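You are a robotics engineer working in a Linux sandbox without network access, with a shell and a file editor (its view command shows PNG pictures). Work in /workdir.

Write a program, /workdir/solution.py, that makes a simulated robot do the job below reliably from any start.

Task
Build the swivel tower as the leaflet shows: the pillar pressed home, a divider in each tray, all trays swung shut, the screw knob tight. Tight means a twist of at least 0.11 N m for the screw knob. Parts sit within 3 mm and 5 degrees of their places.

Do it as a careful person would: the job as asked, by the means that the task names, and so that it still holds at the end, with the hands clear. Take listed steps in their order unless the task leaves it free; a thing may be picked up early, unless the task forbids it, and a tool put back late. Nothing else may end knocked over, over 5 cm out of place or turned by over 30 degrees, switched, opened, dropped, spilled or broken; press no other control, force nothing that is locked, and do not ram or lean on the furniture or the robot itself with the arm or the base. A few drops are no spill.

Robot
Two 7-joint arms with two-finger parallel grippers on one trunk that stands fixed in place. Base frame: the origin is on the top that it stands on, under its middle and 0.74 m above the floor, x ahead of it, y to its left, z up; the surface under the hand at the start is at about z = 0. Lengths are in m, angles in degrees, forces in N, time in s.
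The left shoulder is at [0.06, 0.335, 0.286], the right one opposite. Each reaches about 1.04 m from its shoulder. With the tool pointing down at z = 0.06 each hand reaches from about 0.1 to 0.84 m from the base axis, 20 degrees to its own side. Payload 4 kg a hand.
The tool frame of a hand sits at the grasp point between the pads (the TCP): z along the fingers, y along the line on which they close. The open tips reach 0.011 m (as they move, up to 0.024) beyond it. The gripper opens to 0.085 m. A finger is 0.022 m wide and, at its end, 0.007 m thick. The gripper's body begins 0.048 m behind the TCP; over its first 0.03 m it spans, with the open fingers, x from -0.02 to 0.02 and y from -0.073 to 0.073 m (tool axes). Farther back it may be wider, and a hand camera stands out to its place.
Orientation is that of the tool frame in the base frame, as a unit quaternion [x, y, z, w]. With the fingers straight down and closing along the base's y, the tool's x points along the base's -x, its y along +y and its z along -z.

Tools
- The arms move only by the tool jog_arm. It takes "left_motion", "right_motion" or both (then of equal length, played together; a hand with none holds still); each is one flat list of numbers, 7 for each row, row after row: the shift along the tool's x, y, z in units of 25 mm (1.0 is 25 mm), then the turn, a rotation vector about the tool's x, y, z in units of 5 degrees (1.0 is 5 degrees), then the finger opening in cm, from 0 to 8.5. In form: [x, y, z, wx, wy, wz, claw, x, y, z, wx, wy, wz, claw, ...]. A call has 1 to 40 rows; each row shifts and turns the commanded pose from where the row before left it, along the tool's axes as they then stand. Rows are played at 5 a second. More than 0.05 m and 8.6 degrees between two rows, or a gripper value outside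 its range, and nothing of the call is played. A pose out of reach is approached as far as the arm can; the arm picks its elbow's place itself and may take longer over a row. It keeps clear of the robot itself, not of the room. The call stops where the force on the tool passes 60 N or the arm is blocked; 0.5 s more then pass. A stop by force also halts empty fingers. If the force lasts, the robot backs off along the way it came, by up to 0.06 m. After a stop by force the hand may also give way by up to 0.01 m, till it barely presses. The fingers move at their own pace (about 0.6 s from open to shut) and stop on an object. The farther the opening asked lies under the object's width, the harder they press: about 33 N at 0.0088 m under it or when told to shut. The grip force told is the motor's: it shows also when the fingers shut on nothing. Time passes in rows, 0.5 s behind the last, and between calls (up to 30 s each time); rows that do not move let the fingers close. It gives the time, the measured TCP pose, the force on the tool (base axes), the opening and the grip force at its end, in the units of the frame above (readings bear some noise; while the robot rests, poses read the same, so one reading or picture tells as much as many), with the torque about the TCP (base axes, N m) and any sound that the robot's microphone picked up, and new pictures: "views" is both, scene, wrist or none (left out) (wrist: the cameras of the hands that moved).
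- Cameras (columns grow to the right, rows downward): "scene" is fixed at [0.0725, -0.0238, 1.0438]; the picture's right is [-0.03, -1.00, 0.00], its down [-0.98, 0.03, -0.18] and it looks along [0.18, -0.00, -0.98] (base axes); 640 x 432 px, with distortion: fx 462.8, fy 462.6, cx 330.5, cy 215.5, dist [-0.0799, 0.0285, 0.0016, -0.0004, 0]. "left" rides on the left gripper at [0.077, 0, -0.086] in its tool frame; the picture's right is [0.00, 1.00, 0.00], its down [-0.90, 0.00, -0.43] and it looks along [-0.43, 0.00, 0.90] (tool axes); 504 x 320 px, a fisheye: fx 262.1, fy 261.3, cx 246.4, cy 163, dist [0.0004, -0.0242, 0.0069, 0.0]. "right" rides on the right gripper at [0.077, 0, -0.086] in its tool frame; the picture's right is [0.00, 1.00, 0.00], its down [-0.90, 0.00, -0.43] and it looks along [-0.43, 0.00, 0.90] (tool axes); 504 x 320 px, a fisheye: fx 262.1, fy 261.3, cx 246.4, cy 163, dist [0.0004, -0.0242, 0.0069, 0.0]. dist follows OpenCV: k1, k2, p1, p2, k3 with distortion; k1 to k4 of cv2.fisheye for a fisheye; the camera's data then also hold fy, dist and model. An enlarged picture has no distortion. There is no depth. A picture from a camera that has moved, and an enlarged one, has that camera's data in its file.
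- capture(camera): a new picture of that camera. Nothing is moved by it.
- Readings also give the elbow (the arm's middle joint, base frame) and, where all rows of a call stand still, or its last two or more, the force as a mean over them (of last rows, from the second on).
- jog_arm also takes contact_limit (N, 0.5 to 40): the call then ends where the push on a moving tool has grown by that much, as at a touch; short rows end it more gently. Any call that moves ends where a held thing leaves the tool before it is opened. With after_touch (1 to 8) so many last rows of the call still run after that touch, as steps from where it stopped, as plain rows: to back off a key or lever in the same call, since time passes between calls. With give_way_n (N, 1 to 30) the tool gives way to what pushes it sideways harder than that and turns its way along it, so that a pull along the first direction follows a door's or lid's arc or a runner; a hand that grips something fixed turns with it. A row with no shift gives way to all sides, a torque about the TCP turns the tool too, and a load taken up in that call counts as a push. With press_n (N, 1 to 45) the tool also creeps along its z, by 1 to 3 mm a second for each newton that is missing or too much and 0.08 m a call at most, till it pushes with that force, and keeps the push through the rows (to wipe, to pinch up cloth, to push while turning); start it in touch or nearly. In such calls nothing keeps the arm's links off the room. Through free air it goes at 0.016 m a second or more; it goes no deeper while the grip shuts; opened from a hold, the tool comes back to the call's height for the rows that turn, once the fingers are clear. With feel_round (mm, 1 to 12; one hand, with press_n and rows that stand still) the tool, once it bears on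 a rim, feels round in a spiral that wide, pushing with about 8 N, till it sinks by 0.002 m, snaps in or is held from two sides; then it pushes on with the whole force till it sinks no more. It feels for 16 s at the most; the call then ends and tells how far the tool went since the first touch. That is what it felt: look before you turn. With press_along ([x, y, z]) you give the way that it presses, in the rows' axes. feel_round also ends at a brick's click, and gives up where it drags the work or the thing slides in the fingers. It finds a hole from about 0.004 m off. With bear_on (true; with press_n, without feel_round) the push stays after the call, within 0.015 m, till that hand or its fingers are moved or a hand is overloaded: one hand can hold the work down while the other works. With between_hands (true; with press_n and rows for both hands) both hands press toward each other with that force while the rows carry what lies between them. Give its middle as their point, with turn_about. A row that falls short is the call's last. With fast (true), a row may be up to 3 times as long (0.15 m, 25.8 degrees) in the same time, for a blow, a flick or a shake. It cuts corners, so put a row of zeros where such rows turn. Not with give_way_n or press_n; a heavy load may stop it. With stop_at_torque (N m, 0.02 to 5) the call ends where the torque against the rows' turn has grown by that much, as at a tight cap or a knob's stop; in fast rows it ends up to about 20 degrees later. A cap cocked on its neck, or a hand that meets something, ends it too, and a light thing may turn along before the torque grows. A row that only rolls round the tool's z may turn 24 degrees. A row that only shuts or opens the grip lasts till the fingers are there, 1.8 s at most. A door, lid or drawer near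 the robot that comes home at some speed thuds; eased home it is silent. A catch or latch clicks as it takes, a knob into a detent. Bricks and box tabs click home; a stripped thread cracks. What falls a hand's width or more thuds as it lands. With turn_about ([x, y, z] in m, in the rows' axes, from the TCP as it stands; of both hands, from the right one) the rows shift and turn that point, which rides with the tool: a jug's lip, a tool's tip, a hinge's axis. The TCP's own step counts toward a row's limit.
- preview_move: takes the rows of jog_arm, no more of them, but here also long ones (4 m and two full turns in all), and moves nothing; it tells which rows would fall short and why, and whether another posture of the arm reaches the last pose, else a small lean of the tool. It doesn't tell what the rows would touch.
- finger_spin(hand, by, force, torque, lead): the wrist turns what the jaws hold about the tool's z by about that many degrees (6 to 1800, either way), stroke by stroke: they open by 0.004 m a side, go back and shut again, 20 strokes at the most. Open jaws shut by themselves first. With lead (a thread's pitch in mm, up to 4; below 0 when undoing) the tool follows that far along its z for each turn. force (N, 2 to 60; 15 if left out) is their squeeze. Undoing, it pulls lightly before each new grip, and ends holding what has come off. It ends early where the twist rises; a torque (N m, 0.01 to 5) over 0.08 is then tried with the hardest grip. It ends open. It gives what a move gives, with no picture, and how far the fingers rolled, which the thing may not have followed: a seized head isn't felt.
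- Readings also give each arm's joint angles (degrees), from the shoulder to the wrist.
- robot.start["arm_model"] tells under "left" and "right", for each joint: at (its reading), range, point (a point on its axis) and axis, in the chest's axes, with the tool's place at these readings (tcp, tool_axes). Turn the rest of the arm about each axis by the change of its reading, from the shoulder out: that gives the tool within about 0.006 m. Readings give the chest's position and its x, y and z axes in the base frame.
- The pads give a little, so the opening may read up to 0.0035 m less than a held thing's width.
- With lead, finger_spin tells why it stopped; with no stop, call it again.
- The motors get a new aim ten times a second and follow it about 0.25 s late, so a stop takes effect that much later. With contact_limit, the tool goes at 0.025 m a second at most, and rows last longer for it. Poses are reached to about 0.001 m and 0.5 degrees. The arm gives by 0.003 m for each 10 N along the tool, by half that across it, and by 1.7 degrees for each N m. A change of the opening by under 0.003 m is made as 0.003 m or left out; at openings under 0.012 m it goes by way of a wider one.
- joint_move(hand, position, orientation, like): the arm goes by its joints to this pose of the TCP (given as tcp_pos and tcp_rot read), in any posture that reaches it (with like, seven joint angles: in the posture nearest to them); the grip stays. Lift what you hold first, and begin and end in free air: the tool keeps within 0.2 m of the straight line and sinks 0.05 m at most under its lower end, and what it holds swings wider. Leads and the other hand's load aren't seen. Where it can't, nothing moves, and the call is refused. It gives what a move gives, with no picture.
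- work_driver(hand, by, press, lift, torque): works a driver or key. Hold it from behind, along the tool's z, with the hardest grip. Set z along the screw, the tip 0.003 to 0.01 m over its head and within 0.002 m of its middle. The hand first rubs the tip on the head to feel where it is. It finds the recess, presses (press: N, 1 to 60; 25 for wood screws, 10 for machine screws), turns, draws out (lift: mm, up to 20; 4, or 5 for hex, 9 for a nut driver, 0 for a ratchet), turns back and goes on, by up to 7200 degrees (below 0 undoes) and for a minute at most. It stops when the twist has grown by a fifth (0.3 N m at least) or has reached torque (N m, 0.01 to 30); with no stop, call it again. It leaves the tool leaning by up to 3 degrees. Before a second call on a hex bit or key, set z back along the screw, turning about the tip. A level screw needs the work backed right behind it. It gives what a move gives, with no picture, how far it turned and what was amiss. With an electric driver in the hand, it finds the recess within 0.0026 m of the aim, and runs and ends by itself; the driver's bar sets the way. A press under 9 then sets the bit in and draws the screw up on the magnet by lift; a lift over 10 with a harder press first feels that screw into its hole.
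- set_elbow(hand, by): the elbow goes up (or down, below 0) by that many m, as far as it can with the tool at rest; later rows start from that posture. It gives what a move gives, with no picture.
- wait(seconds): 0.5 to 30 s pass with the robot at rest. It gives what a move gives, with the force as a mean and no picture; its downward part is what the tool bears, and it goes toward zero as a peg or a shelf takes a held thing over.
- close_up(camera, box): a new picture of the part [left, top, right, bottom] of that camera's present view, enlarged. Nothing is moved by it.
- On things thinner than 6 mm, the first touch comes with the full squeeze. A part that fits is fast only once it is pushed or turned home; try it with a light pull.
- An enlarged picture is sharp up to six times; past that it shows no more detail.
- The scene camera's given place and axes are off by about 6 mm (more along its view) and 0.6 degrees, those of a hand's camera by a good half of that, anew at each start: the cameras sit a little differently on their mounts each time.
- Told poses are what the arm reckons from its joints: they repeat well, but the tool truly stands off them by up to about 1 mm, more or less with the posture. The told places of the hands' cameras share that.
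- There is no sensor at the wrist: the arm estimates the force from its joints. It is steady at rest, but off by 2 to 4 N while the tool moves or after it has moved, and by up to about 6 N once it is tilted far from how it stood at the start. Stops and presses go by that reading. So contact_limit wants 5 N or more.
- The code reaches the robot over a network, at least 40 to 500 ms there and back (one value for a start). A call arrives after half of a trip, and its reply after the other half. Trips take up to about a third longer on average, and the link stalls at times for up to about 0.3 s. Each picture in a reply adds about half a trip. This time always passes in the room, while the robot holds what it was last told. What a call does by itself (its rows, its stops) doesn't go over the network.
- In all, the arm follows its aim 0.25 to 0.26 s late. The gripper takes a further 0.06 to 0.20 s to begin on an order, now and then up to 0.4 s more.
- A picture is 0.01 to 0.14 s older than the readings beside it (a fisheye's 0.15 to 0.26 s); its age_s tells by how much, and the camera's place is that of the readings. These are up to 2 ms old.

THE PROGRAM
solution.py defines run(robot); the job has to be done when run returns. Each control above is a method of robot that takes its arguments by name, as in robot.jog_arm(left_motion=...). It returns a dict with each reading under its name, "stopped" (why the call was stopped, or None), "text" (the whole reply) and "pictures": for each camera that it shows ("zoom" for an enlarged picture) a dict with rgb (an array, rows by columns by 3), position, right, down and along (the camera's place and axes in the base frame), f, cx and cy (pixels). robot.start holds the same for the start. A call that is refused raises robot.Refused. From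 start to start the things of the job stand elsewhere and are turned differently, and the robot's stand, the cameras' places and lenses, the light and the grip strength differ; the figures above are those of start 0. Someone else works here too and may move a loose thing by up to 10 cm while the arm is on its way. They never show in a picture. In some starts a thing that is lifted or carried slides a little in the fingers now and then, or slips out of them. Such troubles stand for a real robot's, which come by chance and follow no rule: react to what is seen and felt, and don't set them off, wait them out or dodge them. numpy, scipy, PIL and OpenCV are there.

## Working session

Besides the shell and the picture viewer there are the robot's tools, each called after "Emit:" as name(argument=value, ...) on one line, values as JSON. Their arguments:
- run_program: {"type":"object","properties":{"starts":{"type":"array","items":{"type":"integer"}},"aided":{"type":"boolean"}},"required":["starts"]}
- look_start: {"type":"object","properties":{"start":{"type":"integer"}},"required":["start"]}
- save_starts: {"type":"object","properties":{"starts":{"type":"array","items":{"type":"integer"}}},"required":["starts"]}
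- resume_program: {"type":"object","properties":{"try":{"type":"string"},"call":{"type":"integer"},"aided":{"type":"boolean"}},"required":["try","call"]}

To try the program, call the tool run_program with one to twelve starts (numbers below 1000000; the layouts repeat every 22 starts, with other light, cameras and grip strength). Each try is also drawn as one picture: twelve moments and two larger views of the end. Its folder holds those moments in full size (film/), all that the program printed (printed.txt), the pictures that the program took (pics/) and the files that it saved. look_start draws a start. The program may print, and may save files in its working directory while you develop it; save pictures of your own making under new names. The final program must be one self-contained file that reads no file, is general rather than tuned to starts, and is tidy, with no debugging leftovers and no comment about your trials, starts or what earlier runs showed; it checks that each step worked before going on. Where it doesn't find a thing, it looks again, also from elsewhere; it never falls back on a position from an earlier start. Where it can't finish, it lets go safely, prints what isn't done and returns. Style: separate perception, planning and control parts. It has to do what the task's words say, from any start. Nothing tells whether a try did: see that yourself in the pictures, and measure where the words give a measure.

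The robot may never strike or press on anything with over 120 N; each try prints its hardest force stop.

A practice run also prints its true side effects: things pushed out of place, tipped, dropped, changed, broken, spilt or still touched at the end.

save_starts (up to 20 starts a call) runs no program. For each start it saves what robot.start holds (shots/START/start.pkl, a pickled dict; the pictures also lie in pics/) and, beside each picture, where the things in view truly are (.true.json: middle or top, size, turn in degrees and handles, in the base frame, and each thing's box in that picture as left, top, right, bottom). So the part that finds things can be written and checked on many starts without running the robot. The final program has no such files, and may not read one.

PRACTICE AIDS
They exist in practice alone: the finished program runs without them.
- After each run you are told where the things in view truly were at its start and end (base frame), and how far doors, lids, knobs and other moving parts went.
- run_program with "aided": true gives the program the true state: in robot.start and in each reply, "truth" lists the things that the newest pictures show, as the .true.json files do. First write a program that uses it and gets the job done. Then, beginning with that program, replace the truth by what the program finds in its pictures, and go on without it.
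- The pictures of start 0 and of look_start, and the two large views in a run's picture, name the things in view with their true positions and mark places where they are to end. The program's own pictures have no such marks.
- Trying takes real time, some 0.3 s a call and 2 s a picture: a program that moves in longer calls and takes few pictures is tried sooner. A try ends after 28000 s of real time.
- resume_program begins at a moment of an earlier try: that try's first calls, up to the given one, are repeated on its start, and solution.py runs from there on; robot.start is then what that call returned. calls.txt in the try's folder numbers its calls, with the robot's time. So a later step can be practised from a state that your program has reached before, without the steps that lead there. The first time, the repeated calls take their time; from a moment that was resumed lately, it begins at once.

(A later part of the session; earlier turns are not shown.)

```bash
cd /workdir; sed -n 1,380p src/60_job*
```

```text
# ======================================================================================
# The job
# ======================================================================================

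@dataclass
class Hold:
    """A part in a hand."""
    arm: Arm
    shape: Shape
    grip: Grip          # as it was planned
    tool: np.ndarray    # the tool's pose in the part's frame, as last measured
    failures: int = 0

    @property
    def body(self):
        return Body(self.shape, self.arm.pose @ inv(self.tool))


class Job:
    """Works through the leaflet, looking before and checking after each step."""
    ATTEMPTS = 10
    CARRY = STUD_TOP + 25 * MM    # above this height a part is clear of the tower
    SETTLE = 4.5 * MM             # fingers may meet what a part lies on this far above their goal
    THREAD_ANGLE = 360 * (THREAD_START - THREAD_END) / THREAD_PITCH
    DITHER = ((0, 0), (0, 0), (0, 0), (1, 0), (-1, 0), (0, 1), (0, -1))    # mm, fit after fit

    def __init__(self, robot):
        self.robot, self.steps = robot, leaflet()
        self.arms = {side: Arm(robot, side) for side in ("left", "right")}
        self.planner = Planner({side: arm.chain for side, arm in self.arms.items()})
        self.scene, self.hold, self.working = Scene(), None, None
        self.step, self.dither, self.troubles = self.steps[0], None, (Trouble, robot.Refused)
        self.last_seen, self.pressed, self.screwed = {}, False, 0.0

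    def run(self):
        try:
            self.survey()
            for step in self.steps:
                self.persist(step, self.add)
            self.persist(self.steps[-1], self.tighten)
            print("The tower is built.")
        except self.troubles as trouble:
            missing = [step.name for step in self.steps if step.name not in self.scene.built]
            print(f"Stopped, as {trouble}. Not done: {', '.join([*missing, 'tightening'])}.")
        self.withdraw()

    def persist(self, step, action):
        """Tries an action until it works, backing off after each failure."""
        self.step, self.dither, self.planner.shunned = step, itertools.cycle(self.DITHER), []
        for _ in range(self.ATTEMPTS):
            try:
                return action(step)
            except self.troubles as trouble:
                print(f"{step.name}: {trouble}")
            with contextlib.suppress(*self.troubles):
                self.back_off(step)
        raise Trouble(f"the {step.name} would not go into its place")

    def add(self, step):
        """Adds a part to the tower."""
        if self.hold and (self.hold.failures > 1 or self.hold.grip not in step.kind.grips):
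            self.put_away(step)
        if not self.hold:
            self.fetch(step)
        if self.hold:
            self.fit(step, self.align(step) @ spot_at(*next(self.dither), 0))
            if not self.look_at_seat(step):
                raise Trouble("it is not seen in its place")
        if step.name not in self.scene.built:
            raise Trouble("it does not sit right")

    # Finding things -------------------------------------------------------------------

    def survey(self):
        """Looks over the bench with both hands, and learns how their cameras sit."""
        arms = list(self.arms.values())
        views = [arm.view(arm.lens) for arm in arms]
        paths, way = {}, {arm: np.copysign(1, arm.chain.roll(arm.pose)) for arm in arms}
        for arm in arms:
            out = np.array([0.31, arm.pose[1, 3]]) - arm.chain.shoulder[:2]
            out[0] = max(out[0], np.sqrt(max(0.3 ** 2 - out[1] ** 2, 0)))
            spot = arm.chain.upright([*arm.chain.shoulder[:2] + out, 0.37], 120 * way[arm])
            paths[arm] = glide(arm.aim, spot)
        for _ in range(3):
            follow_together(self.robot, paths)
            views += [arm.glance() for arm in arms]
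            paths = {arm: [arm.aim @ turn_z(-way[arm] * angle) for angle in range(20, 121, 20)]
                     for arm in arms}
        for arm in arms:
            pictures = [view.picture for view in views if view.mount is arm.mount]
            calibrate_on_pads(pictures, arm.eye, arm.mount, arm.gap)
        sides = [view.pose[1, 3] for view in views]
        region, mounts = [(-0.06, min(sides) - 0.25), (0.72, max(sides) + 0.35)], [a.mount for a in arms]
        refine(Finder(views, region).rims(), views, (6, 6, 0, 0, 0, 0), mounts=mounts,
               doubts=(3, 2, 1.2, 0.7, 0.4))
        finder, scene = Finder(views, region), self.scene
        middle = shift(0.35, np.mean(sides))
        found = {name: finder.find(name) or self.look_for(name, middle)
                 for name in ("foot", "pillar", "rack")}
        scene.foot, stand = found["foot"].pose, found["pillar"].pose
        scene.fixed["stand"] = Body(STAND, stand)
        scene.loose["pillar"] = Body(PILLAR, stand @ shift(z=STAND_TOP))
        scene.set_rack(found["rack"], [s.name for s in self.steps if s.kind is DIVIDER_KIND])
        self.planner.set_bench(scene.bench())
        for step in self.steps:
            self.last_seen[step.name] = middle
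            body = step.name not in scene.loose and finder.find(step.name)
            if body:
                scene.loose[step.name] = body

    def recognise(self, name, views, near, reach):
        """A thing that some views show within `reach` of a place, or None."""
        solids = self.scene.solids(name) if name != "foot" else self.scene.on_table()
        region = [near[:2, 3] - reach - 0.07, near[:2, 3] + reach + 0.07]
        finder = Finder(views, region, solids + self.load())
        if name == "foot" and self.scene.foot is not None:
            return finder.foot(self.scene.tower().shape)
        return finder.find(name)

    def outlooks(self, near):
        """One place after another with the views from there, starting near a given place."""
        spots = [shift(x, y) for x in (0.22, 0.33, 0.44) for y in np.arange(-0.7, 0.8, 0.05)]
        visited = []
        for spot in sorted(spots, key=lambda spot: apart(spot, near)):
            if len(visited) < 6 and all(apart(spot, other) > 0.17 for other in visited):
                views = self.look_round(spot)
                if views:
                    visited.append(spot)
                    yield spot, views

    def look_round(self, spot, points=None):
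        """Views from above a place with the hand rolled three ways; of some points, close ones."""
        point = np.clip(spot[0, 3], 0.22, 0.44), spot[1, 3], 0.32
        arms = [self.hold.arm] if self.hold else self.arms.values()
        arm = min(arms, key=lambda arm: arm.chain.strain(arm.chain.upright(point, 0))
                  + 0.5 * (arm is not self.working))
        way, views = np.copysign(1, arm.chain.roll(arm.pose)), []
        for roll in (110, 0, -110):
            route = self.route(arm, arm.chain.upright(point, way * roll))
            if route:
                self.take(arm, route)
                views.append(arm.glance() if points is None else arm.close_up(points, 20))
        return views

    def look_for(self, name, near):
        """Looks for the foot, the stand or the rack."""
        for spot, views in self.outlooks(near):
            body = self.recognise(name, views, spot, 0.22)
            if body:
                return body
        raise Trouble(f"the {name} is nowhere to be seen")

    def search(self, step):
        """Finds a part however it lies, starting where it was last seen."""
        name, shape, scene = step.name, step.kind.shape, self.scene
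        if (self.working and apart(self.working.pose, scene.seat(step)) < 0.06
                and apart(self.last_seen[name], scene.seat(step)) < 0.015
                and self.look_at_seat(step)):
            return
        for spot, views in self.outlooks(self.last_seen[name]):
            visited = []
            for guess in scene.guesses(name, shape, views, spot, 0.19):
                if len(visited) < 4 and all(apart(guess.frame, other) > 0.035 for other in visited):
                    visited.append(guess.frame)
                    close = self.look_round(guess.frame, guess.skin())
                    more = scene.guesses(name, shape, close, guess.frame, 0.09) if close else []
                    poses = [body.pose for body in (guess, *more[:8])]
                    body = close and fit_stray(name, shape, poses, close, scene.solids())
                    if body:
                        return self.note(step, tidied(body))
        raise Trouble("it is nowhere to be seen")

    def note(self, step, body):
        """Notes a part as built if it sits in its place, and else as loose."""
        scene = self.scene
        offs = (inv(scene.foot @ step.seat @ turn_z(angle)) @ body.pose for angle in step.kind.turns)
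        off = min(offs, key=lambda off: abs(yaw_of(off)))
        if (self.pressed and norm(off[:3, 3]) < step.kind.leeway and tilt_of(off) < 3.5
                and abs(yaw_of(off)) < 8):
            angle = yaw_of(off) if step.kind is TRAY_KIND else 0
            scene.built[step.name] = Body(body.shape, swung(angle) @ step.seat)
            scene.loose.pop(step.name, None)
        else:
            scene.loose[step.name] = body

    def look_again(self, arm, step):
        """Finds a part anew from just above it; tells whether it is about where it was."""
        name, before = step.name, self.scene.loose.pop(step.name)
        self.last_seen[name] = before.pose
        body, solids = Body(before.shape, before.pose), self.scene.solids()
        view = arm.close_up(before.skin(), 25)
        if has_fallen(body.pose):
            there = body = fit_stray(name, body.shape, [body.pose], [view], solids)
        elif step.kind is DIVIDER_KIND:
            there = fit_divider(body, view, solids, (4, 9, 0, 0, 0, 2.4)) > 0.25
        elif step.kind.turns == ANY_TURN:
            there = fit_on_table(body, [view], solids, 7, 0) > 0.5
        else:
            there = fit_turnable(body, [view], solids) > 0.6
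        if not there:
            movable = step.kind in (TRAY_KIND, LID_KIND, KNOB_KIND) and not has_fallen(before.pose)
            body = movable and self.recognise(name, [arm.glance()], before.pose, 0.11)
        if body:
            self.scene.loose[name] = body
        return there and abs(yaw_of(inv(before.pose) @ body.pose)) < 8

    # Getting about --------------------------------------------------------------------

    def load(self):
        """The solids of the part that is held."""
        return self.hold.body.solids() if self.hold else []

    def postures(self):
        return {side: (arm.joints, arm.aim) for side, arm in self.arms.items()}

    def obstacles(self, arm):
        """The things on the table, and the other hand if that holds a part."""
        if self.hold and self.hold.arm is not arm:
            return self.scene.solids() + self.load() + hand_at(self.hold.arm.pose, self.hold.arm.gap)
        return self.scene.solids()

    def route(self, arm, pose, dip=0.0):
        hold = self.hold
        load = place(inv(hold.tool), hold.shape.skin()) if hold and hold.arm is arm else ()
        return self.planner.route(arm.side, arm.joints, arm.aim, pose, self.obstacles(arm), load, dip)

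    def take(self, arm, route):
        self.make_room(arm, route.balls, 0.02)
        self.working = arm
        arm.take(route)

    def travel(self, arm, *poses, dip=0.0):
        """Goes to the first of some poses to which there is a free way."""
        route = next(filter(None, (self.route(arm, pose, dip) for pose in poses)), None)
        if route is None:
            raise Trouble(f"the {arm.side} arm has no free way")
        self.take(arm, route)

    def make_room(self, arm, balls, margin):
        """Moves the other arm away if it is idle and near the room that this one needs."""
        other = self.arms[opposite(arm.side)]
        if ball_gap(balls, other.balls()) < margin:
            idle = not (self.hold and self.hold.arm is other)
            route = idle and self.planner.parking(other.side, other.joints, other.aim,
                                                  self.obstacles(other), balls, arm.balls())
            if route:
                other.take(route)
            elif ball_gap(balls, other.balls()) < 0:
                raise Trouble(f"the {other.side} arm cannot get out of the way")

    def watch(self, arm, pose, body):
        """Goes to the pose near a given one from which the camera sees the most of a body."""
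        load = [solid.moved(inv(arm.pose)) for solid in self.load()]
        site = Site(pose, self.scene.solids(), 0)

        def loss(spot):
            camera = arm.camera(spot)
            eye = place(inv(body.pose), camera.pose[:3, 3])
            points = place(body.pose, body.shape.samples(eye)[:, :3])
            seen = camera.visible(points, body.solids() + [solid.moved(spot) for solid in load])
            return (apart(spot, pose) - seen.mean()
                    + 0.05 * min(self.planner.effort(arm.side, site, spot, arm.gap), 20))

        back, aside = (unit(pose[:3, k] * [-1, -1, 0]) for k in (0, 1))
        spots = sorted((shift(*x * back + y * aside) @ pose
                        for x in (0, 0.035, 0.07) for y in (0, 0.04, -0.04)), key=loss)
        self.travel(arm, *spots[:3], pose)

    # Fetching a part ------------------------------------------------------------------

    def seat_site(self, step):
        return Site(self.scene.seat(step), self.scene.solids(step.name), step.lift)

    def plan(self, step):
        """How to take a part, and whether it can go straight to its seat in that grip."""
        kind, planner, arms, seat = step.kind, self.planner, self.postures(), self.seat_site(step)
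        pose = self.scene.loose[step.name].pose
        source = Site(shift(z=self.SETTLE * has_fallen(pose)) @ pose, seat.things, planner.HOVER)
        fitting = [] if kind is KNOB_KIND and has_fallen(pose) else kind.grips
        direct = planner.transfer(kind, source, seat, arms, planner.picks(source, arms, fitting))
        if direct and (direct.cost < 4 or kind in (PILLAR_KIND, DIVIDER_KIND)):
            return direct, True
        picks = planner.picks(source, arms, kind.grips + kind.spare)
        cost, first = planner.relay(kind, source, planner.stops(kind, seat.things, seat, arms), arms,
                                    [pick for pick in picks if pick.grip.lean < 60])
        if direct and direct.cost < cost + 1:
            return direct, True
        first = first or planner.transfer(kind, source, None, arms, picks)
        if first is None:
            del self.scene.loose[step.name]
            self.last_seen[step.name] = pose
            raise Trouble("no hand can get at it")
        return first, False

    def fetch(self, step):
        """Takes a part in a grip that suits its seat, unless it turns out to sit there."""
        for _ in range(6):
            if step.name not in self.scene.loose:
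                self.search(step)
            if step.name in self.scene.built:
                return
            transfer, direct = self.plan(step)
            arm, grip = self.arms[transfer.side], transfer.grip
            self.make_room(arm, transfer.balls, 0.09)
            arm.claw = grip.opening
            low = self.scene.loose[step.name].pose @ grip.pose
            self.travel(arm, shift(z=self.planner.HOVER) @ low, dip=self.planner.HOVER)
            if self.look_again(arm, step):
                self.pick_up(arm, step, grip)
                if direct:
                    return
                self.put_away(step)
        raise Trouble("it keeps getting away")

    def close_on(self, arm, body, grip, way):
        """Closes a hand on a part, coming in against a direction; gives the hold."""
        goal = body.pose @ grip.pose
        arm.move(shift(*0.022 * way) @ goal)
        if arm.reach(goal) and norm((arm.pose - goal)[:3, 3]) > self.SETTLE:
            self.planner.shunned.append(goal)
            raise Trouble("the fingers met something on their way")
        arm.set_jaws(0)
        if not arm.holds(grip):
            self.planner.shunned.append(goal)
            raise Trouble(f"the fingers closed to {arm.gap / MM:.1f} mm")
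        return Hold(arm, body.shape, grip, inv(body.pose) @ arm.aim)

    def pick_up(self, arm, step, grip):
        body = self.scene.loose[step.name]
        self.hold = self.close_on(arm, body, grip, way_out(body.pose @ grip.pose))
        del self.scene.loose[step.name]
        on_tower = apart(body.pose, self.scene.foot) < 0.06
        arm.reach(shift(z=max(0.016, on_tower * (step.entry - body.pose[2, 3]))) @ arm.aim)
        arm.rise(0.03)
        self.check_hold()

    def check_hold(self):
        if not self.hold.arm.holds(self.hold.grip):
            raise Trouble("it is not held as it should be")

    def measure_hold(self, step, *points):
        """Looks closely at the held part; gives its pose, or None, and the view."""
        hold = self.hold
        shape = hold.shape if hold.grip in step.kind.grips else LOOKS[hold.shape].shape
        pivot = hold.tool @ shift(z=finger_reach(hold.grip.width) - 5 * MM)
        body = Body(shape, hold.body.pose, pivot)
        view = hold.arm.close_up(np.vstack([body.skin(), *points]))
        return body.pose if fit_in_hand(body, view) else None, view

    def update_hold(self, step):
        """Notes how the held part sits in the fingers now, if that shows; gives that grip."""
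        hold, pose = self.hold, self.measure_hold(step)[0]
        if pose is not None:
            hold.tool = inv(pose) @ hold.arm.pose
        return replace(hold.grip, pose=hold.tool)

    def put_away(self, step, passes=3):
        """Stands the held part on the table, if need be after passing it from hand to hand.

        Where that cannot be done, the part is laid down as it is.
        """
        kind, planner, things = step.kind, self.planner, self.scene.solids()
        stops = planner.stops(kind, things, self.seat_site(step), self.postures())
        while True:
            side, grip = self.hold.arm.side, self.update_hold(step)
            poses = planner.landings(kind, side, grip, stops)[:10]
            way = (not poses and passes > 0 and self.hold.failures < 3
                   and planner.handover(kind, side, grip, stops, self.postures(), things))
            if not way:
                return self.set_down(step, poses + planner.layings(kind, side, grip, things))
            self.hand_over(step, way)
            passes -= 1

    def hand_over(self, step, way):
        """Passes the held part to the other hand."""
        hold, giver, taker = self.hold, self.hold.arm, self.arms[way.side]
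        back = shift(z=-self.planner.STANDOFF)
        self.travel(giver, way.target @ hold.tool)
```

```bash
cd /workdir; sed -n 380,671p src/60_job*
```

```text
        self.travel(giver, way.target @ hold.tool)
        taker.claw = way.grip.opening
        self.travel(taker, way.target @ way.grip.pose @ back)
        self.update_hold(step)
        try:
            self.hold = self.close_on(taker, hold.body, way.grip, -taker.aim[:3, 2])
        finally:
            idle, grip = (taker, way.grip) if self.hold is hold else (giver, hold.grip)
            idle.set_jaws(grip.opening)
            idle.move(idle.aim @ back, 0.02)
        self.check_hold()
        self.make_room(taker, taker.balls(), 0.12)

    def set_down(self, step, poses):
        """Puts the held part down at the first of some poses to which there is a free way."""
        hold, arm = self.hold, self.hold.arm
        self.travel(arm, *(shift(z=0.03) @ pose @ hold.tool for pose in poses), dip=0.03)
        pose = shift(z=-0.03) @ arm.aim @ inv(hold.tool)
        arm.reach(shift(z=-MM) @ pose @ hold.tool, 4 * MM)
        self.release(step)
        self.scene.loose[step.name] = tidied(Body(hold.shape, pose))

    def release(self, step):
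        hold = self.hold
        self.last_seen[step.name], self.hold = hold.body.pose, None
        hold.arm.set_jaws(hold.grip.width + 9 * MM)
        hold.arm.rise(0.03, 0.01)

    # Fitting a part -------------------------------------------------------------------

    def over_seat(self, step):
        """The tool's pose with the held part on its seat, turned as is easiest."""
        arm, site = self.hold.arm, self.seat_site(step)
        poses = [site.pose @ turn_z(angle) @ self.hold.tool for angle in step.kind.turns]
        roll, weight = (-75, 1 / 60) if step.kind is KNOB_KIND else (arm.chain.roll(arm.aim), 1 / 600)
        efforts = [self.planner.effort(arm.side, site, pose, self.hold.grip.opening)
                   + weight * abs(arm.chain.roll(pose) - roll) for pose in poses]
        if min(efforts) == np.inf:
            self.put_away(step)
            raise Trouble("its place is out of reach with this grip")
        return poses[int(np.argmin(efforts))]

    def sight_tower(self, step):
        """Brings the held part above the tower and finds the tower there; gives the view."""
        arm, scene = self.hold.arm, self.scene
        for _ in range(3):
            high = shift(z=self.CARRY - step.seat[2, 3]) @ self.over_seat(step)
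            self.watch(arm, high, scene.tower())
            self.check_hold()
            view, noted = arm.glance(), scene.foot
            view.cover += self.load()
            scene.track(view)
            if scene.refit([view], [], (0, 0, 0.05)) > 0.42:
                return view
            scene.foot = noted
            moved = self.recognise("foot", [view], noted, 0.11) or self.look_for("foot", noted)
            scene.foot = levelled(moved.pose)
        raise Trouble("the tower is not plainly seen")

    def has_tipped(self, step):
        """Whether the held part has been tipped in the fingers by what it met."""
        pose = self.measure_hold(step)[0]
        return pose is None or tilt_of(self.hold.tool @ inv(self.hold.arm.pose) @ pose) > 3

    def align(self, step):
        """Measures the held part against the tower; gives the tool's pose that seats it."""
        hold, arm, scene = self.hold, self.hold.arm, self.scene
        overview = self.sight_tower(step)
        seat = self.over_seat(step)
        spin = inv(scene.seat(step)) @ seat @ inv(hold.tool)
        self.travel(arm, shift(z=step.lift + 3 * MM) @ seat, dip=step.lift + 3 * MM)
        pose, view = self.measure_hold(step, place(scene.seat(step), (0, 0, step.lift - 0.015)))
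        if pose is None:
            raise Trouble("it is not plainly seen in the hand")
        hold.tool = inv(pose) @ arm.pose
        view.cover += self.load()
        scene.refit([overview, view], [], (*step.seat[:2, 3], step.entry))
        return scene.seat(step) @ spin @ hold.tool

    def fit(self, step, seat):
        """Brings the held part to its seat; `seat` is the tool's pose there."""
        {PILLAR_KIND: self.press_pillar, TRAY_KIND: self.thread_tray, LID_KIND: self.lower_lid,
         DIVIDER_KIND: self.slot_divider, KNOB_KIND: self.start_knob}[step.kind](step, seat)

    @staticmethod
    def poise(arm, pose):
        """Holds the tool as exactly as can be at a pose in free air."""
        arm.move(pose)
        if norm(arm.aim[:3, 3] - pose[:3, 3]) > 0.3 * MM:
            arm.move(pose)

    def short_of(self, seat):
        """How far the tool stands above a pose."""
        return self.hold.arm.pose[2, 3] - seat[2, 3]

    def press_pillar(self, step, seat):
        arm = self.hold.arm
        self.poise(arm, shift(z=step.lift - 3 * MM) @ seat)
        arm.heard = ""
        arm.reach(shift(z=-MM) @ seat, 3 * MM)
        if self.short_of(seat) > 6 * MM:
            arm.press(20, 1, feel_round=4)
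        for force in (26, 36):
            if "snap" not in arm.heard and self.short_of(seat) < 6 * MM:
                arm.press(force, 2.4)
        if "snap" not in arm.heard and self.short_of(seat) > 0:
            raise Trouble("it did not snap home")
        self.pressed = True
        self.release(step)

    def thread_tray(self, step, seat):
        """Lowers a tray down the rod, a little open, and swings it shut."""
        arm, frame = self.hold.arm, seat @ inv(self.hold.tool)

        def at(angle, height):
            return frame @ swung(angle, height) @ self.hold.tool

        self.poise(arm, at(5, step.lift - 3 * MM))
        caught = arm.reach(at(5, ROD_SHOULDER - 13 * MM - step.seat[2, 3]), 3 * MM)
        if caught or self.has_tipped(step):
            raise Trouble("its sleeve caught on the rod")
        if arm.reach(at(5, MM)) and self.short_of(seat) > 3 * MM:
            raise Trouble("it stuck on the rod")
        arm.feel([at(angle, MM) for angle in (4, 3, 2, 1, 0)])
        self.release(step)

    def slot_divider(self, step, seat):
        """Puts a divider in with one end first, and swings its tray shut by it."""
        arm, site = self.hold.arm, self.seat_site(step)
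        held = inv(site.pose) @ seat

        def at(x, z, tilt=0):
            return site.pose @ shift(x * MM, 0, z * MM) @ turn_y(tilt) @ held

        end = min((-1, 1), key=lambda end: 0.4 * end
                  + self.planner.crowding(at(0, 21, 4 * end), arm.gap, site.things))
        self.poise(arm, at(-1.8 * end, 27, 4 * end))
        way = [(-1.8, 24, 4), (-1.8, 21, 4), (-1.8, 21, 4), (0.9, 21, 4), (0.9, 21, 4),
               (0.9, 19.5, 2), (0.6, 17, 0), *((0, z, 0) for z in (14, 11, 8, 5, 2.5, 0.5))]
        touched = arm.feel([at(x * end, z, tilt * end) for x, z, tilt in way])
        if touched and self.short_of(seat) < 16 * MM:
            touched = arm.reach(at(0, 0.5), 2.5 * MM)
        if (touched and self.short_of(seat) > 3 * MM) or self.has_tipped(step):
            raise Trouble("it met something above its place")
        shut = self.scene.foot @ swung(-0.4) @ step.seat @ shift(-0.7 * MM, 0, 0.5 * MM) @ held
        arm.reach(shut, MM)
        self.release(step)

    def lower_lid(self, step, seat):
        arm = self.hold.arm
        self.poise(arm, shift(z=step.lift - 3 * MM) @ seat)
        touched = arm.reach(shift(z=-0.5 * MM) @ seat, 2.5 * MM)
        if (touched and self.short_of(seat) > 3 * MM) or self.has_tipped(step):
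            raise Trouble("it met something above its place")
        self.release(step)

    def start_knob(self, step, seat):
        """Sets the knob on its thread and gives it a first turn."""
        arm = self.hold.arm
        self.poise(arm, shift(z=step.lift - 3 * MM) @ seat)
        arm.reach(shift(z=-2 * MM) @ seat, 2 * MM)
        if self.short_of(seat) > 1.6 * MM:
            arm.press(8, 1, feel_round=3)
        if self.short_of(seat) > 1.6 * MM:
            raise Trouble("it did not go onto its thread")
        angle = self.roll_range(arm)[1] - arm.chain.roll(arm.pose)
        self.screwed += angle
        try:
            arm.twist(levelled(arm.pose @ inv(self.hold.tool)), angle, 6)
        finally:
            self.release(step)

    def look_at_seat(self, step):
        """Looks for a part at its seat from the hand above it; tells whether it shows there."""
        arm, scene = self.working, self.scene
        left = yaw_of(inv(scene.seat(step)) @ self.last_seen[step.name])
        spin = turn_z(min(step.kind.turns, key=lambda angle: abs(wrap(angle - left))))
        high = raised(shift(z=0.02) @ arm.aim, self.CARRY + 0.02)
        for roll in (0, 60, -60):
            body = Body(step.kind.shape, scene.seat(step) @ spin)
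            if step.name in scene.built or (roll and not self.route(arm, high @ turn_z(roll))):
                continue
            self.watch(arm, high @ turn_z(roll), body)
            view = arm.close_up(np.vstack([body.skin(), scene.tower().skin()]))
            scene.track(view, body.solids(), (0, -8) if step.kind is KNOB_KIND else (0,))
            scene.refit([view], body.solids(), step.seat[:3, 3])
            body.pose, solids = scene.seat(step) @ spin, scene.tower().solids()
            if step.kind is DIVIDER_KIND:
                there = fit_divider(body, view, solids, (2, 3, 4, 0, 0, 4.8)) > 0.25
            else:
                there = fit_in_tower(body, [view], solids) > 0.45
            if there:
                self.note(step, body)
        return step.name in scene.built or step.name in scene.loose

    # Tightening the knob --------------------------------------------------------------

    def roll_range(self, arm):
        """How far the tool can roll each way over the knob; makes room for that."""
        *ends, balls = self.planner.roll_range(arm.side, arm.joints, arm.aim, TURNING_GRIP.opening,
                                               self.scene.solids("knob"))
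        self.make_room(arm, balls, 0.02)
        return ends

    def over_knob(self, arm, roll, height=0.0):
        """The tool's pose round the knob, as far as that has been screwed down."""
        level = max(THREAD_START - THREAD_PITCH * self.screwed / 360, THREAD_END)
        seat = self.scene.foot @ ROD @ shift(z=level + height)
        return arm.chain.upright((seat @ TURNING_GRIP.pose)[:3, 3], roll)

    def tighten(self, step):
        """Screws the knob down until the tower gives way, or the fingers slip in two grips."""
        if step.name not in self.scene.built:
            self.add(step)
        arm, firm = self.working, 0
        arm.claw = TURNING_GRIP.opening
        self.travel(arm, *(self.over_knob(arm, roll, 0.03) for roll in (0, -60, 60)), dip=0.03)
        arm.move(self.over_knob(arm, arm.chain.roll(arm.aim), 6 * MM))
        first, last = self.roll_range(arm)
        while firm < 1:
            if self.screwed > 1.6 * self.THREAD_ANGLE or last - first < 40:
                raise Trouble("it does not get tight")
            arm.roll_to(first)
            self.poise(arm, self.over_knob(arm, first))
            arm.set_jaws(0)
            if arm.gap < 12 * MM:
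                del self.scene.built[step.name]
                self.screwed = 0.0
            if not arm.holds(TURNING_GRIP):
                raise Trouble(f"the fingers closed to {arm.gap / MM:.1f} mm")
            sign = self.stroke(arm, last)
            firm = sign and firm + sign
            arm.set_jaws(TURNING_GRIP.width + 12 * MM)
            arm.rise(9 * MM)

    def stroke(self, arm, last):
        """Turns the knob up to a roll, by small steps near the thread's end.

        The hand presses down, which keeps the tower still against twice the twist that is asked
        for.  Gives 1 if the tower turned all the same, and a half if the fingers slipped and sank
        or the wrist felt a hard twist, which may have other causes than a tight knob.
        """
        scene = self.scene
        arm.press(12, 1.2)
        while (room := last - arm.chain.roll(arm.pose)) > 12:
            angle = min(room, max(self.THREAD_ANGLE - 50 - self.screwed, 16))
            start, noted = arm.pose, scene.foot
            stopped = arm.twist(levelled(start), angle, 12)
            self.screwed += arm.chain.roll(arm.pose) - arm.chain.roll(start)
            scene.track(arm.glance(), turns=range(0, -33, -8))
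            print(f"stroke {angle:.0f} {self.screwed:.0f} sunk {(start[2, 3] - arm.pose[2, 3])/MM:.1f} tower {yaw_of(inv(noted) @ scene.foot):.1f} {stopped}")
            if yaw_of(inv(noted) @ scene.foot) < -3.5:
                return 1
            if stopped or start[2, 3] - arm.pose[2, 3] > (1.5 + angle / 120) * MM:
                return 0.5
        return 0

    # When something goes wrong --------------------------------------------------------

    def back_off(self, step):
        """Lifts the working hand clear, with the part if it still has it."""
        hold = self.hold
        arm = hold.arm if hold else self.working
        if arm is None:
            return
        arm.play([arm.aim] * 2)
        if hold and arm.gap > 0.4 * hold.grip.width:
            hold.failures += 1
            height = self.CARRY - hold.body.pose[2, 3]
        else:
            if hold:
                self.last_seen[step.name], self.hold = hold.body.pose, None
            arm.set_jaws(max(arm.claw, arm.gap + 12 * MM if arm.claw == 0 else 0))
            height = min(0.05, self.CARRY + 0.05 - arm.pose[2, 3])
        if height > 0:
            arm.reach(shift(z=min(height, 0.03)) @ arm.aim)
            arm.rise(max(height - 0.03, 0))

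    def withdraw(self):
        """Puts down what is held and takes the hands clear."""
        try:
            if self.hold:
                self.put_away(self.step, passes=0)
            for arm in self.arms.values():
                if arm.aim[2, 3] < 0.26:
                    arm.move(raised(arm.aim, 0.26))
        except self.troubles as trouble:
            print(f"While withdrawing: {trouble}")


def run(robot):
    Job(robot).run()
```

```bash
cd /workdir; for f in dev/rs.py dev/st.py dev/st2.py dev/exp_collect.py dev/exp_rescue.py dev/rec.py dev/util.py build.sh; do echo "### $f"; cat $f; done; ls dev dev/data; ls
```

```text
### dev/rs.py
"""rs.py: loader of rescue records"""
import pickle, sys, time, glob
import numpy as np, cv2
import core as m
from core import *
np.set_printoptions(precision=3,suppress=True,linewidth=200)
def records(*runs):
    out=[]
    for r in runs: out+=pickle.load(open(f'/workdir/dev/data/res_{r}.pkl','rb'))
    return out
def views_of(rec):
    V=[]
    for pic,err,cover in rec['views']:
        mt=Mount(); mt.error=err
        V.append(View(dict(pic,rgb=cv2.imdecode(pic['rgb'],cv2.IMREAD_COLOR)),mt,[Solid(*c) for c in cover]))
    return V
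def scene_of(rec):
    sc=Scene(); sc.foot=rec['foot']
    for k in('fixed','loose','built'): setattr(sc,k,{n:Body(getattr(m,s),p) for n,(s,p) in rec[k].items()})
    return sc
if __name__=='__main__':
    for run in sys.argv[1:]:
        for k,r in enumerate(records(run)):
            sh=getattr(m,r['shape']); c=(r['top'][0]@sh.middle())[:3,3]*1000 if r['top'] else None
            print(run,k,r['n'],r['name'][:12],r['reach'],len(r['views']),r['near'][:2,3].round(2),c if c is None else c.round(),[((np.array(t['centre'])*1000).round().astype(int).tolist(),t.get('tilt')) for t in r['truth'] if t['centre'][2]!=0.018][:3])
def close_of(rec): return views_of(dict(views=rec['close']))
ALL=[f'020_start{s}' for s in (11,13,14,15,16,17,18,19)]
def cases(shape=None,runs=None):
    out=[]
    for run in runs or ALL:
        for k,r in enumerate(records(run)):
            r['id']=f'{run[-2:]}.{k}'
            if 'close' in r and r['close'] and shape in (None,r['shape']): out.append(r)
    return out
def miss(r,pose):
    sh=getattr(m,r['shape']); t=r['target']; e=((pose@sh.middle())[:3,3]-t['centre'])/MM
    return e,tilt_of(pose)
def label(r,pose):
    sh=getattr(m,r['shape']); c=(pose@sh.middle())[:3,3]
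    t=min(r['truth']+[r['target']],key=lambda t:norm(c-t['centre'])); e=(c-t['centre'])/MM
    return ('*' if t is r['target'] or t==r['target'] else '+') if norm(e)<8 else '-'
### dev/st.py
from rs import *
def recalibrate(views, bodies):
    mt=Mount(); mt.pin(np.array([0,0.032,0.11]),np.zeros(3)); mt.error=views[0].mount.error
    for v in views: v.mount=mt
    refine([Body(b.shape,b.pose) for b in bodies if b.shape is not DIVIDER],views,(2,2,0,0,0,2),mounts=[mt],doubts=(2,1.2,0.7,0.4))
def setup(r,key='close'):
    V=views_of(dict(views=r[key])); sc=scene_of(r); recalibrate(V,[sc.tower(),*sc.fixed.values(),*sc.loose.values()]); return V,sc

def flute_peaks(views, region, height):
    x, y = (np.arange(*span, MM) for span in np.transpose(region))
    points = np.dstack([*np.meshgrid(x, y), np.full((len(y), len(x)), height)])
    shades = [np.log(view.read(view.project(points)[0])[..., :3].mean(2) + 15) for view in views]
    along, kernel, yaws = np.arange(-37, 38), np.zeros((75, 75)), np.arange(0, 180, 2.5)
    kernel[38], kernel[36] = flute(along), -flute(along)
    scores = []
    for yaw in yaws:
        turned = cv2.warpAffine(kernel, cv2.getRotationMatrix2D((37, 37), -yaw, 1), (75, 75))
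        scores.append(sum(cv2.dilate(cv2.filter2D(shade, -1, turned - turned.mean()), np.ones((7, 7))) for shade in shades))
    best = np.max(scores, 0)
    tops = np.argwhere(best == cv2.dilate(best, np.ones((9, 9))))
    out=[]
    for row, column in tops[np.argsort(-best[tuple(tops.T)])]:
        yaw=yaws[np.argmax([s[row,column] for s in scores])]
        pose = shift(x[column], y[row], height - 20 * MM) @ turn_z(yaw)
        if all((abs(place(inv(o),pose[:3,3])[:2]) > (0.06,0.005)).any() for _,o in out): out.append((best[row,column],pose))
        if len(out)==10: break
    return out
def crossing(eyes, points):
    rays = unit(points - eyes); across = np.eye(3) - rays[:, :, None] * rays[:, None]
    return np.linalg.solve(across.sum(0), np.einsum("nij,nj->i", across, eyes))
def locate(pose, views, solids):
    F=[]
    for v in views:
        b=Body(DIVIDER,pose); fit_divider(b,v,solids,(4,6,0,0,0,4)); count_crests(b,v); c=fit_divider(b,v,solids,(1,0.6,0,0,0,0.8)); E=place(b.pose,[(-0.034,0,0.02),(0.03588,0,0.02)]); F.append((c,v.pose[:3,3],E[::1 if b.pose[:3,0]@pose[:3,0]>0 else -1]))
    cs=[round(float(f[0]),2) for f in F]
    F=[f for f in F if f[0]>0.25]
    if len(F)<2: return None,cs
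    eyes=np.array([f[1] for f in F]); ends=np.array([f[2] for f in F])
    a,b=(crossing(eyes,ends[:,k]) for k in (0,1)); d=b-a
    return shift(*(a+b)/2)@turn_z(np.degrees(np.arctan2(d[1],d[0])))@turn_y(-np.degrees(np.arcsin(d[2]/norm(d))))@shift(z=-0.02),cs+[round(norm(d)*1000,1)]
if __name__=='__main__':
  for r in cases('DIVIDER')[int(sys.argv[1])::2]:
    t=r['target']
    if t['tilt']>50: continue
    V,sc=setup(r); c=np.array(t['centre'][:2]); t0=time.time()
    P=flute_peaks(V,[c-0.12,c+0.12],0.027); t1=time.time()
    L=[]
    for s,p in P:
        q,cs=locate(p,V,sc.solids()); l=label(r,q) if q is not None else '0'
        L.append(f"{l}{s:.0f}"+(f"{cs}{miss(r,q)[0].round(1).tolist()}t{tilt_of(q):.0f}" if l=='*' else f"{cs}" if l=='-' else f"({max(cs)})" if l=='0' and max(cs)>0.2 else ''))
    print(r['id'],t['centre'][2],t['tilt'],*[l.replace(' ','') for l in L],f'{t1-t0:.0f}+{time.time()-t1:.0f}s',flush=True)
### dev/st2.py
from rs import *; from st import setup
import core
for r in cases('DIVIDER')[int(sys.argv[1])::2]:
    t=r['target']; V,sc=setup(r); c=np.array(t['centre'][:2]); t0=time.time(); so=sc.solids()
    known=[b.pose for b in sc.loose.values() if b.shape is DIVIDER]; reg=[c-0.12,c+0.12]
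    F=sorted(core.standing_dividers(V,reg,0.027,so,known),key=lambda f:-f[0]); t1=time.time()
    L=[f"{label(r,p)}{s:.2f}"+(f"{miss(r,p)[0].round(1).tolist()}y{wrap(yaw_of(p)-t['yaw']):.0f}" if label(r,p)=='*' else '') for s,p in F if s>0]
    G=[Body(LOOKS[DIVIDER].shape,p,DIVIDER.middle()) for p in Heap(V,reg,so).guesses(r['name'],DIVIDER,0.039)]
    S=sorted([(evidence(b,V,so),stands_out(b,V,so),agreement(b,V,so,0.12),b) for b in G],key=lambda s:-s[0]); M=[]
    for l in '*+-':
        M+=[f"{l}{e:.1f}/{s:.2f}/{a:.2f}"+(f"{miss(r,b.pose)[0].round(1).tolist()}t{tilt_of(b.pose):.0f}" if l=='*' else '') for e,s,a,b in S if label(r,b.pose)==l and (l=='*' or s>0.5)][:1]
    print(r['id'],t['centre'][2],t['tilt'],*[l.replace(' ','') for l in L],'|',*[l.replace(' ','') for l in M],f'{t1-t0:.0f}+{time.time()-t1:.0f}s',flush=True)
### dev/exp_collect.py


LIMIT = 1300
NAMES = lambda n: 'white divider' if 'divider' in n else {'knob': 'screw knob', 'pillar': 'white pillar', 'lid': 'tower lid'}.get(n, n.replace(' ', ' round '))
def _drop(job, step, rng):
    arm = job.hold.arm
    try: route = job.route(arm, shift(z=job.CARRY - step.seat[2, 3]) @ job.over_seat(step))
    except Exception: route = None
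    poses = route.legs[0][0] if route and route.legs[0][1] is None else [shift(z=0.04) @ arm.aim]
    if route: job.make_room(arm, route.balls, 0.02)
    poses = [arm.aim] * 3 + poses[:int(rng.integers(0, len(poses) + 1))]; poses += poses[-1:] * 2
    rows = np.reshape(arm.rows(poses[:40]), (-1, 7)); rows[-5:, 6] = job.hold.grip.opening * 100
    arm.note(job.robot.jog_arm(**{arm.side + "_motion": rows.ravel().tolist()}), poses[:40][-1]); arm.set_jaws(0)
def _go(job):
    seed = int(abs(job.robot.start["left_tcp_pos"][0]) * 1e4); rng = np.random.default_rng(seed)
    seen, save = [], job.robot._save
    job.robot._save = lambda name, kw, r: (save(name, kw, r), isinstance(r, dict) and r.get("pictures") and seen.append(r.get("truth", [])))[0]
    job.survey(); S = {s.name: s for s in job.steps}; T = job.steps; sc = job.scene
    names = {globals()[k]: k for k in ('TRAY', 'DIVIDER', 'PILLAR', 'LID', 'KNOB', 'FOOT', 'STAND', 'RACK')}
    pv = lambda v: (dict(v.picture, rgb=cv2.imencode('.png', v.picture['rgb'])[1]), v.mount.error, [(s.pose, s.half, s.round, s.bore) for s in v.cover])
    truth = lambda name: list({tuple(t['centre']): t for L in seen for t in L if t['name'] == NAMES(name)}.values())
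    out, real = [], 2 * (seed % 2)
    for s in T[:real]: job.persist(s, job.add)
    D = [s.name for s in T if s.kind is DIVIDER_KIND]; olds = []
    todo = ["pillar"] * (real == 0) + D + ["knob", "lid"] + list(rng.permutation(list(TRAY_HUES)[1:]))[:3]
    for name in todo:
        step = job.step = S[name]
        try:
            if step.kind is DIVIDER_KIND:
                step = replace(step, kind=replace(step.kind)); sc.seat = lambda st: sc.foot @ S[D[0]].seat
                step = replace(S[name], seat=S[D[0]].seat, entry=S[D[0]].entry)
            else:
                step = replace(step, seat=shift(*step.seat[:2, 3], 0.039), entry=step.entry); sc.seat = lambda st: sc.foot @ st.seat
            job.step = step
            if name not in sc.loose: continue
            transfer, direct = job.plan(step); arm, grip = job.arms[transfer.side], transfer.grip
            job.make_room(arm, transfer.balls, 0.09); arm.claw = grip.opening
            job.travel(arm, shift(z=0.06) @ sc.loose[name].pose @ grip.pose, dip=0.06)
            if not job.look_again(arm, step): print("skip", name); continue
            job.pick_up(arm, step, grip); _drop(job, step, rng)
        except job.troubles as e:
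            print("trouble", name, e)
            if not job.hold: continue
            if "left the tool" not in str(e): job.hold.arm.set_jaws(job.hold.grip.opening); job.hold.arm.set_jaws(0)
        try:
            job.back_off(step); seen.clear()
            spot, views = next(job.outlooks(job.last_seen[name]))
            ts = [t for t in truth(name) if all(norm((b.pose @ b.shape.middle())[:3, 3] - t['centre']) > 0.005 for b in sc.loose.values())
                  and all(norm(np.subtract(o, t['centre'])) > 0.005 for o in olds)]
            rec = dict(name=name, shape=names[step.kind.shape], near=spot, reach=0.19, views=[pv(v) for v in views], truth=truth(name), foot=sc.foot, dropped=job.last_seen[name],
                       **{k: {n: (names[b.shape], b.pose) for n, b in getattr(sc, k).items()} for k in ('fixed', 'loose', 'built')})
            if ts:
                t = min(ts, key=lambda t: norm(t['centre'] - job.last_seen[name][:3, 3])); olds.append(t['centre']); rec['target'] = t
                c = shift(*t['centre']); r = max(t['size']) / 2 * 0.8 + 0.008
                close = job.look_round(c, place(c, np.array(list(itertools.product((-r, r), (-r, r), (0,))))))
                rec['close'] = [pv(v) for v in close]
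                print(name[:12], (np.array(t['centre']) * 1000).round().astype(int).tolist(), t['tilt'])
                if t['foot_top_z'][1] > 0.07: sc.fixed[name] = Body(PILLAR, shift(*t['centre'][:2]))
            else: print(name[:12], "not seen")
            out.append(rec); _pk.dump(out, open("cases.pkl", "wb"))
        except job.troubles as e: print("trouble2", name, e)
    job.withdraw()
### dev/exp_rescue.py


LIMIT = 1100
def _drop(job, step, rng):
    arm = job.hold.arm
    route = job.route(arm, shift(z=job.CARRY - step.seat[2, 3]) @ job.over_seat(step))
    poses = route.legs[0][0] if route and route.legs[0][1] is None else [shift(z=0.04) @ arm.aim]
    if route: job.make_room(arm, route.balls, 0.02)
    poses = [arm.aim, arm.aim] + poses[:int(rng.integers(max(1, len(poses) // 3), len(poses) + 1))] ; poses += poses[-1:] * 2
    rows = np.reshape(arm.rows(poses[-40:] if len(poses) <= 40 else poses[:40]), (-1, 7)); rows[-5:, 6] = job.hold.grip.opening * 100
    arm.note(job.robot.jog_arm(**{arm.side + "_motion": rows.ravel().tolist()}), poses[:40][-1]); arm.set_jaws(0)
    raise Trouble(f"DROPPED at call {job.robot._n} {(arm.pose[:3, 3] * 1000).round().tolist()}")
def _go(job):
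    seed = int(abs(job.robot.start["left_tcp_pos"][0]) * 1e4); rng = np.random.default_rng(seed)
    job.survey(); S = {s.name: s for s in job.steps}; T = job.steps
    real, drops, extra = PLANS[seed % len(PLANS)]
    if hasattr(job, "resumed"): drops = [d for d in drops if d != job.resumed]
    todo, sight = set(drops), job.sight_tower
    def hook(step):
        if step.name in todo: todo.remove(step.name); _drop(job, step, rng)
        return sight(step)
    job.sight_tower = hook
    def loose_only(step):
        if not job.hold: job.fetch(step)
        if step.name in todo: todo.remove(step.name); _drop(job, step, rng)
        job.put_away(step)
    for step, action in [(s, job.add) for s in T[:real]] + [(S[n], loose_only) for n in extra]:
        try: job.persist(step, action); print("ok", step.name, job.robot._n)
        except Trouble as e: print("FAILED", e); job.withdraw(); return
    job.withdraw()
_D = ["divider of the %s tray" % c for c in ("blue", "green", "yellow")]
PLANS = [(3, ["pillar", "blue tray", _D[0], "knob"], ["knob"]), (3, ["blue tray", _D[0], "lid", "knob"], ["lid", "knob"]),
         (5, [_D[0], "green tray", _D[1]], []), (3, ["pillar", _D[0], "lid"], ["lid"])]
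### dev/rec.py


# ---------------------------------------------------------------- dev recorder
import pickle as _pk, os as _os, sys as _sys, time as _time, traceback as _tb
class _Rec:
    def __init__(s, robot, past=None):
        s._r, s.Refused, s._past, s._f, s._n = robot, robot.Refused, list(past or []), open("log.pkl", "wb"), 0
        s.start = s._past.pop(0)[2] if s._past else robot.start
        s._save("start", {}, s.start)
    def _save(s, name, kw, reply):
        if isinstance(reply, dict) and reply.get("pictures"):
            reply = dict(reply, pictures={k: dict(p, rgb=cv2.imencode(".png", p["rgb"], [cv2.IMWRITE_PNG_COMPRESSION, 1])[1]) for k, p in reply["pictures"].items()})
        _pk.dump((name, kw, reply), s._f); s._f.flush()
    def __getattr__(s, name):
        def call(**kw):
            if s._past:
                was, _, reply = s._past.pop(0)
                assert was == name, (was, name, s._n)
            else:
                try: reply = getattr(s._r, name)(**kw)
                except s.Refused as e: reply = str(e)
            s._n += 1; s._save(name, kw, reply)
            if isinstance(reply, dict) and "clock" in reply:
                s._t0 = s.__dict__.get("_t0", reply["clock"])
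                if reply["clock"] - s._t0 > LIMIT: raise RuntimeError("dev time limit")
            if isinstance(reply, str): raise s.Refused(reply)
            return reply
        return call
def _load(path):
    out = []
    with open(path, "rb") as f:
        while True:
            try: name, kw, r = _pk.load(f)
            except EOFError: return out
            if isinstance(r, dict):
                for p in (r.get("pictures") or {}).values(): p["rgb"] = cv2.imdecode(p["rgb"], cv2.IMREAD_COLOR)
            out.append((name, kw, r))
SNAP, LIMIT = None, 1000
def _job(robot):
    if not SNAP: return Job(_Rec(robot))
    S = _pk.load(open(SNAP, "rb")); job = Job(_Rec(robot, [("start", {}, S["start"])])); sc = job.scene
    unpack = lambda d: {k: Body(globals()[s], p) for k, (s, p) in d.items()}
    sc.foot, sc.fixed, sc.loose, sc.built = S["foot"], unpack(S["fixed"]), unpack(S["loose"]), unpack(S["built"])
    for s, a in job.arms.items():
        a.read(S["last"]); a.mount.error, a.mount.weight, a.aim, a.claw = S["arms"][s]
    job.last_seen, job.screwed, job.working, job.pressed = S["last_seen"], S["screwed"], job.arms.get(S["working"]), "pillar" in sc.built
    if S["hold"]:
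        side, name, pose, tool = S["hold"]; kind = next(s.kind for s in job.steps if s.name == name)
        job.hold = Hold(job.arms[side], kind.shape, min(kind.grips + kind.spare, key=lambda g: norm(g.pose - pose)), tool)
    job.planner.set_bench(sc.bench()); job.survey = lambda: None
    add = job.add; job.add = lambda step: None if step.name in sc.built else add(step)
    job.resumed = S["step"]
    return job
def _go(job):
    job.run()
def run(robot):
    _go(_job(robot))
### dev/util.py
import pickle,sys,json,time; sys.path.insert(0,'/workdir/dev')
from core import *
from mont import mont; from PIL import Image
np.set_printoptions(precision=3,suppress=True,linewidth=200)
def save(ims,cols=3,f='/workdir/dev/v.png'): Image.fromarray(mont(ims,cols)).save(f)
def overlay(view,bodies,solids=(),scale=2,crop=None,label='',gain=1.0):
    im=cv2.resize(np.clip(view.picture['rgb']*gain,0,255).astype(np.uint8),None,fx=scale,fy=scale,interpolation=cv2.INTER_CUBIC)
    allp=[]
    for b in bodies:
        oth=[s for o in bodies if o is not b for s in o.solids()]
        t=EdgeTrace(b,view,[*solids,*oth])
        if t.count<1: continue
        bl=t.blur(0.4*MM); t.scan(2*bl.max()); off,w=t.nearest(bl)
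        for p,ww in zip(t.pixels,w):
            cv2.circle(im,tuple(np.rint(((p+0.5)*scale-0.5)*8).astype(int)),8,(0,255,0) if ww>0.4 else (255,0,255),-1,cv2.LINE_AA,3)
        allp.append(t.pixels)
    if crop and allp:
        c=(np.vstack(allp).min(0)+np.vstack(allp).max(0))/2*scale
        x,y=np.clip(c-crop/2,0,np.maximum(np.array(im.shape[1::-1])-crop,0)).astype(int); im=im[y:y+crop,x:x+crop].copy()
    cv2.putText(im,label,(4,16),0,0.5,(255,255,0),1)
    return im
OFF={'tower foot':(6.5,-8.5),'tower lid':(9.5,-11)}
def true_pose(t):
    off=OFF.get(t['name'],(0,-6.5) if 'tray' in t['name'] else (0,0))
    return shift(t['centre'][0],t['centre'][1],t['foot_top_z'][0])@turn_z(t['yaw'])@shift(off[0]*MM,off[1]*MM)
def shape_of(n):
    return TRAY if 'tray' in n else {'tower foot':FOOT,'tower lid':LID,'white pillar':PILLAR,'white divider':DIVIDER,'screw knob':KNOB}.get(n)
def zoom(path,mount=None):
    p=pickle.load(open(path,'rb'))
    cover=[s.moved(p['tool']) for s in hand_solids(p['gap'])+finger_solids(p['gap'])] if 'tool' in p else []
    return View(p,mount or Mount(0.004,0.4),cover)
def fitdims(make,p0,items,doubts=(1.5,1,0.7,0.5,0.3,0.25,0.2,0.2),solids=(),prior=3.0):
    """items: (pose, view); make(p)->Shape with constant sample count"""
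    p=np.array(p0,float)
    for d in doubts:
        A=np.eye(len(p))/prior**2; b=A@(np.array(p0)-p); ws=[]
        for pose,v in items:
            sh=make(p); t=EdgeTrace(Body(sh,pose),v,solids)
            if t.count<3: continue
            eye=place(inv(pose),v.pose[:3,3]); S=sh.samples(eye)[:,:3]
            idx=[np.argmin(norm(S-l,axis=1)) for l in t.local]
            bl=t.blur(d*MM); t.scan(2.5*bl.max()); off,w=t.nearest(bl); ws.append(w.mean())
            J=[]
            for k in range(len(p)):
                q=p.copy(); q[k]+=1e-4; S2=make(q).samples(eye)[:,:3]
                if len(S2)!=len(S): q[k]-=2e-4; S2=2*S-make(q).samples(eye)[:,:3]
                J.append((t.pull*((S2-S)[idx]@pose[:3,:3].T)).sum(1)/1e-4)
            J=np.array(J).T; w=w/t.blur(0.2*MM)**2
            A+=J.T@(J*w[:,None]); b+=J.T@(off*w)
        p+=np.linalg.solve(A,b)
    return p,np.sqrt(np.diag(inv(A))),np.array(ws)
### build.sh
#!/bin/bash
# build.sh [dev-file ...]: concatenates src/*.py (+ dev extras) into solution.py
cd /workdir; cat src/*.py "$@" > solution.py; cat src/*.py > dev/core.py
dev:
cal003.pkl
cases.py
core.py
d1.py
d2.py
d3.py
d4.py
d5.py
data
dcases.py
ed.py
exp_collect.py
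exp_drop.py
exp_knob.py
exp_pix.py
exp_rescue.py
heap.py
hv.py
kin.py
layouts.py
lib0.py
lib1.py
m0.png
m12.png
m18.png
m6.png
mock.py
mock2.py
mockall.sh
mont.py
r1.py
r2.py
r3.py
r4.py
r5.py
r6.py
r7.py
r8.py
r9.py
rec.py
rect.py
replay.py
resume.sh
rs.py
rs1.py
rs2.py
rs3.py
rs4.py
rs5.py
rs6.py
show.py
snap.py
snap_015_start0_274.pkl
sp.py
src_before_rescue
src_before_rewire
src_before_strays
st.py
st2.py
surv.py
t1.py
t10.py
t11.py
t12.py
t13.py
t14.py
t15.py
t16.py
t17.py
t18.py
t19.py
t2.py
t20.py
t21.py
t22.py
t23.py
t24.py
t25.py
t26.py
t27.py
t28.py
t29.py
t3.py
t30.py
t31.py
t32.py
t33.py
t4.py
t5.py
t6.py
t7.py
t8.py
t9.py
util.py
v.png
v1.png
why.py
why2.py

dev/data:
drops.pkl
res_019_start0.pkl
res_019_start10.pkl
res_019_start3.pkl
res_020_start11.pkl
res_020_start13.pkl
res_020_start14.pkl
res_020_start15.pkl
res_020_start16.pkl
res_020_start17.pkl
res_020_start18.pkl
res_020_start19.pkl
res_hover.pkl
build.sh
dev
pics
runs
shots
solution.py
src
start0
```

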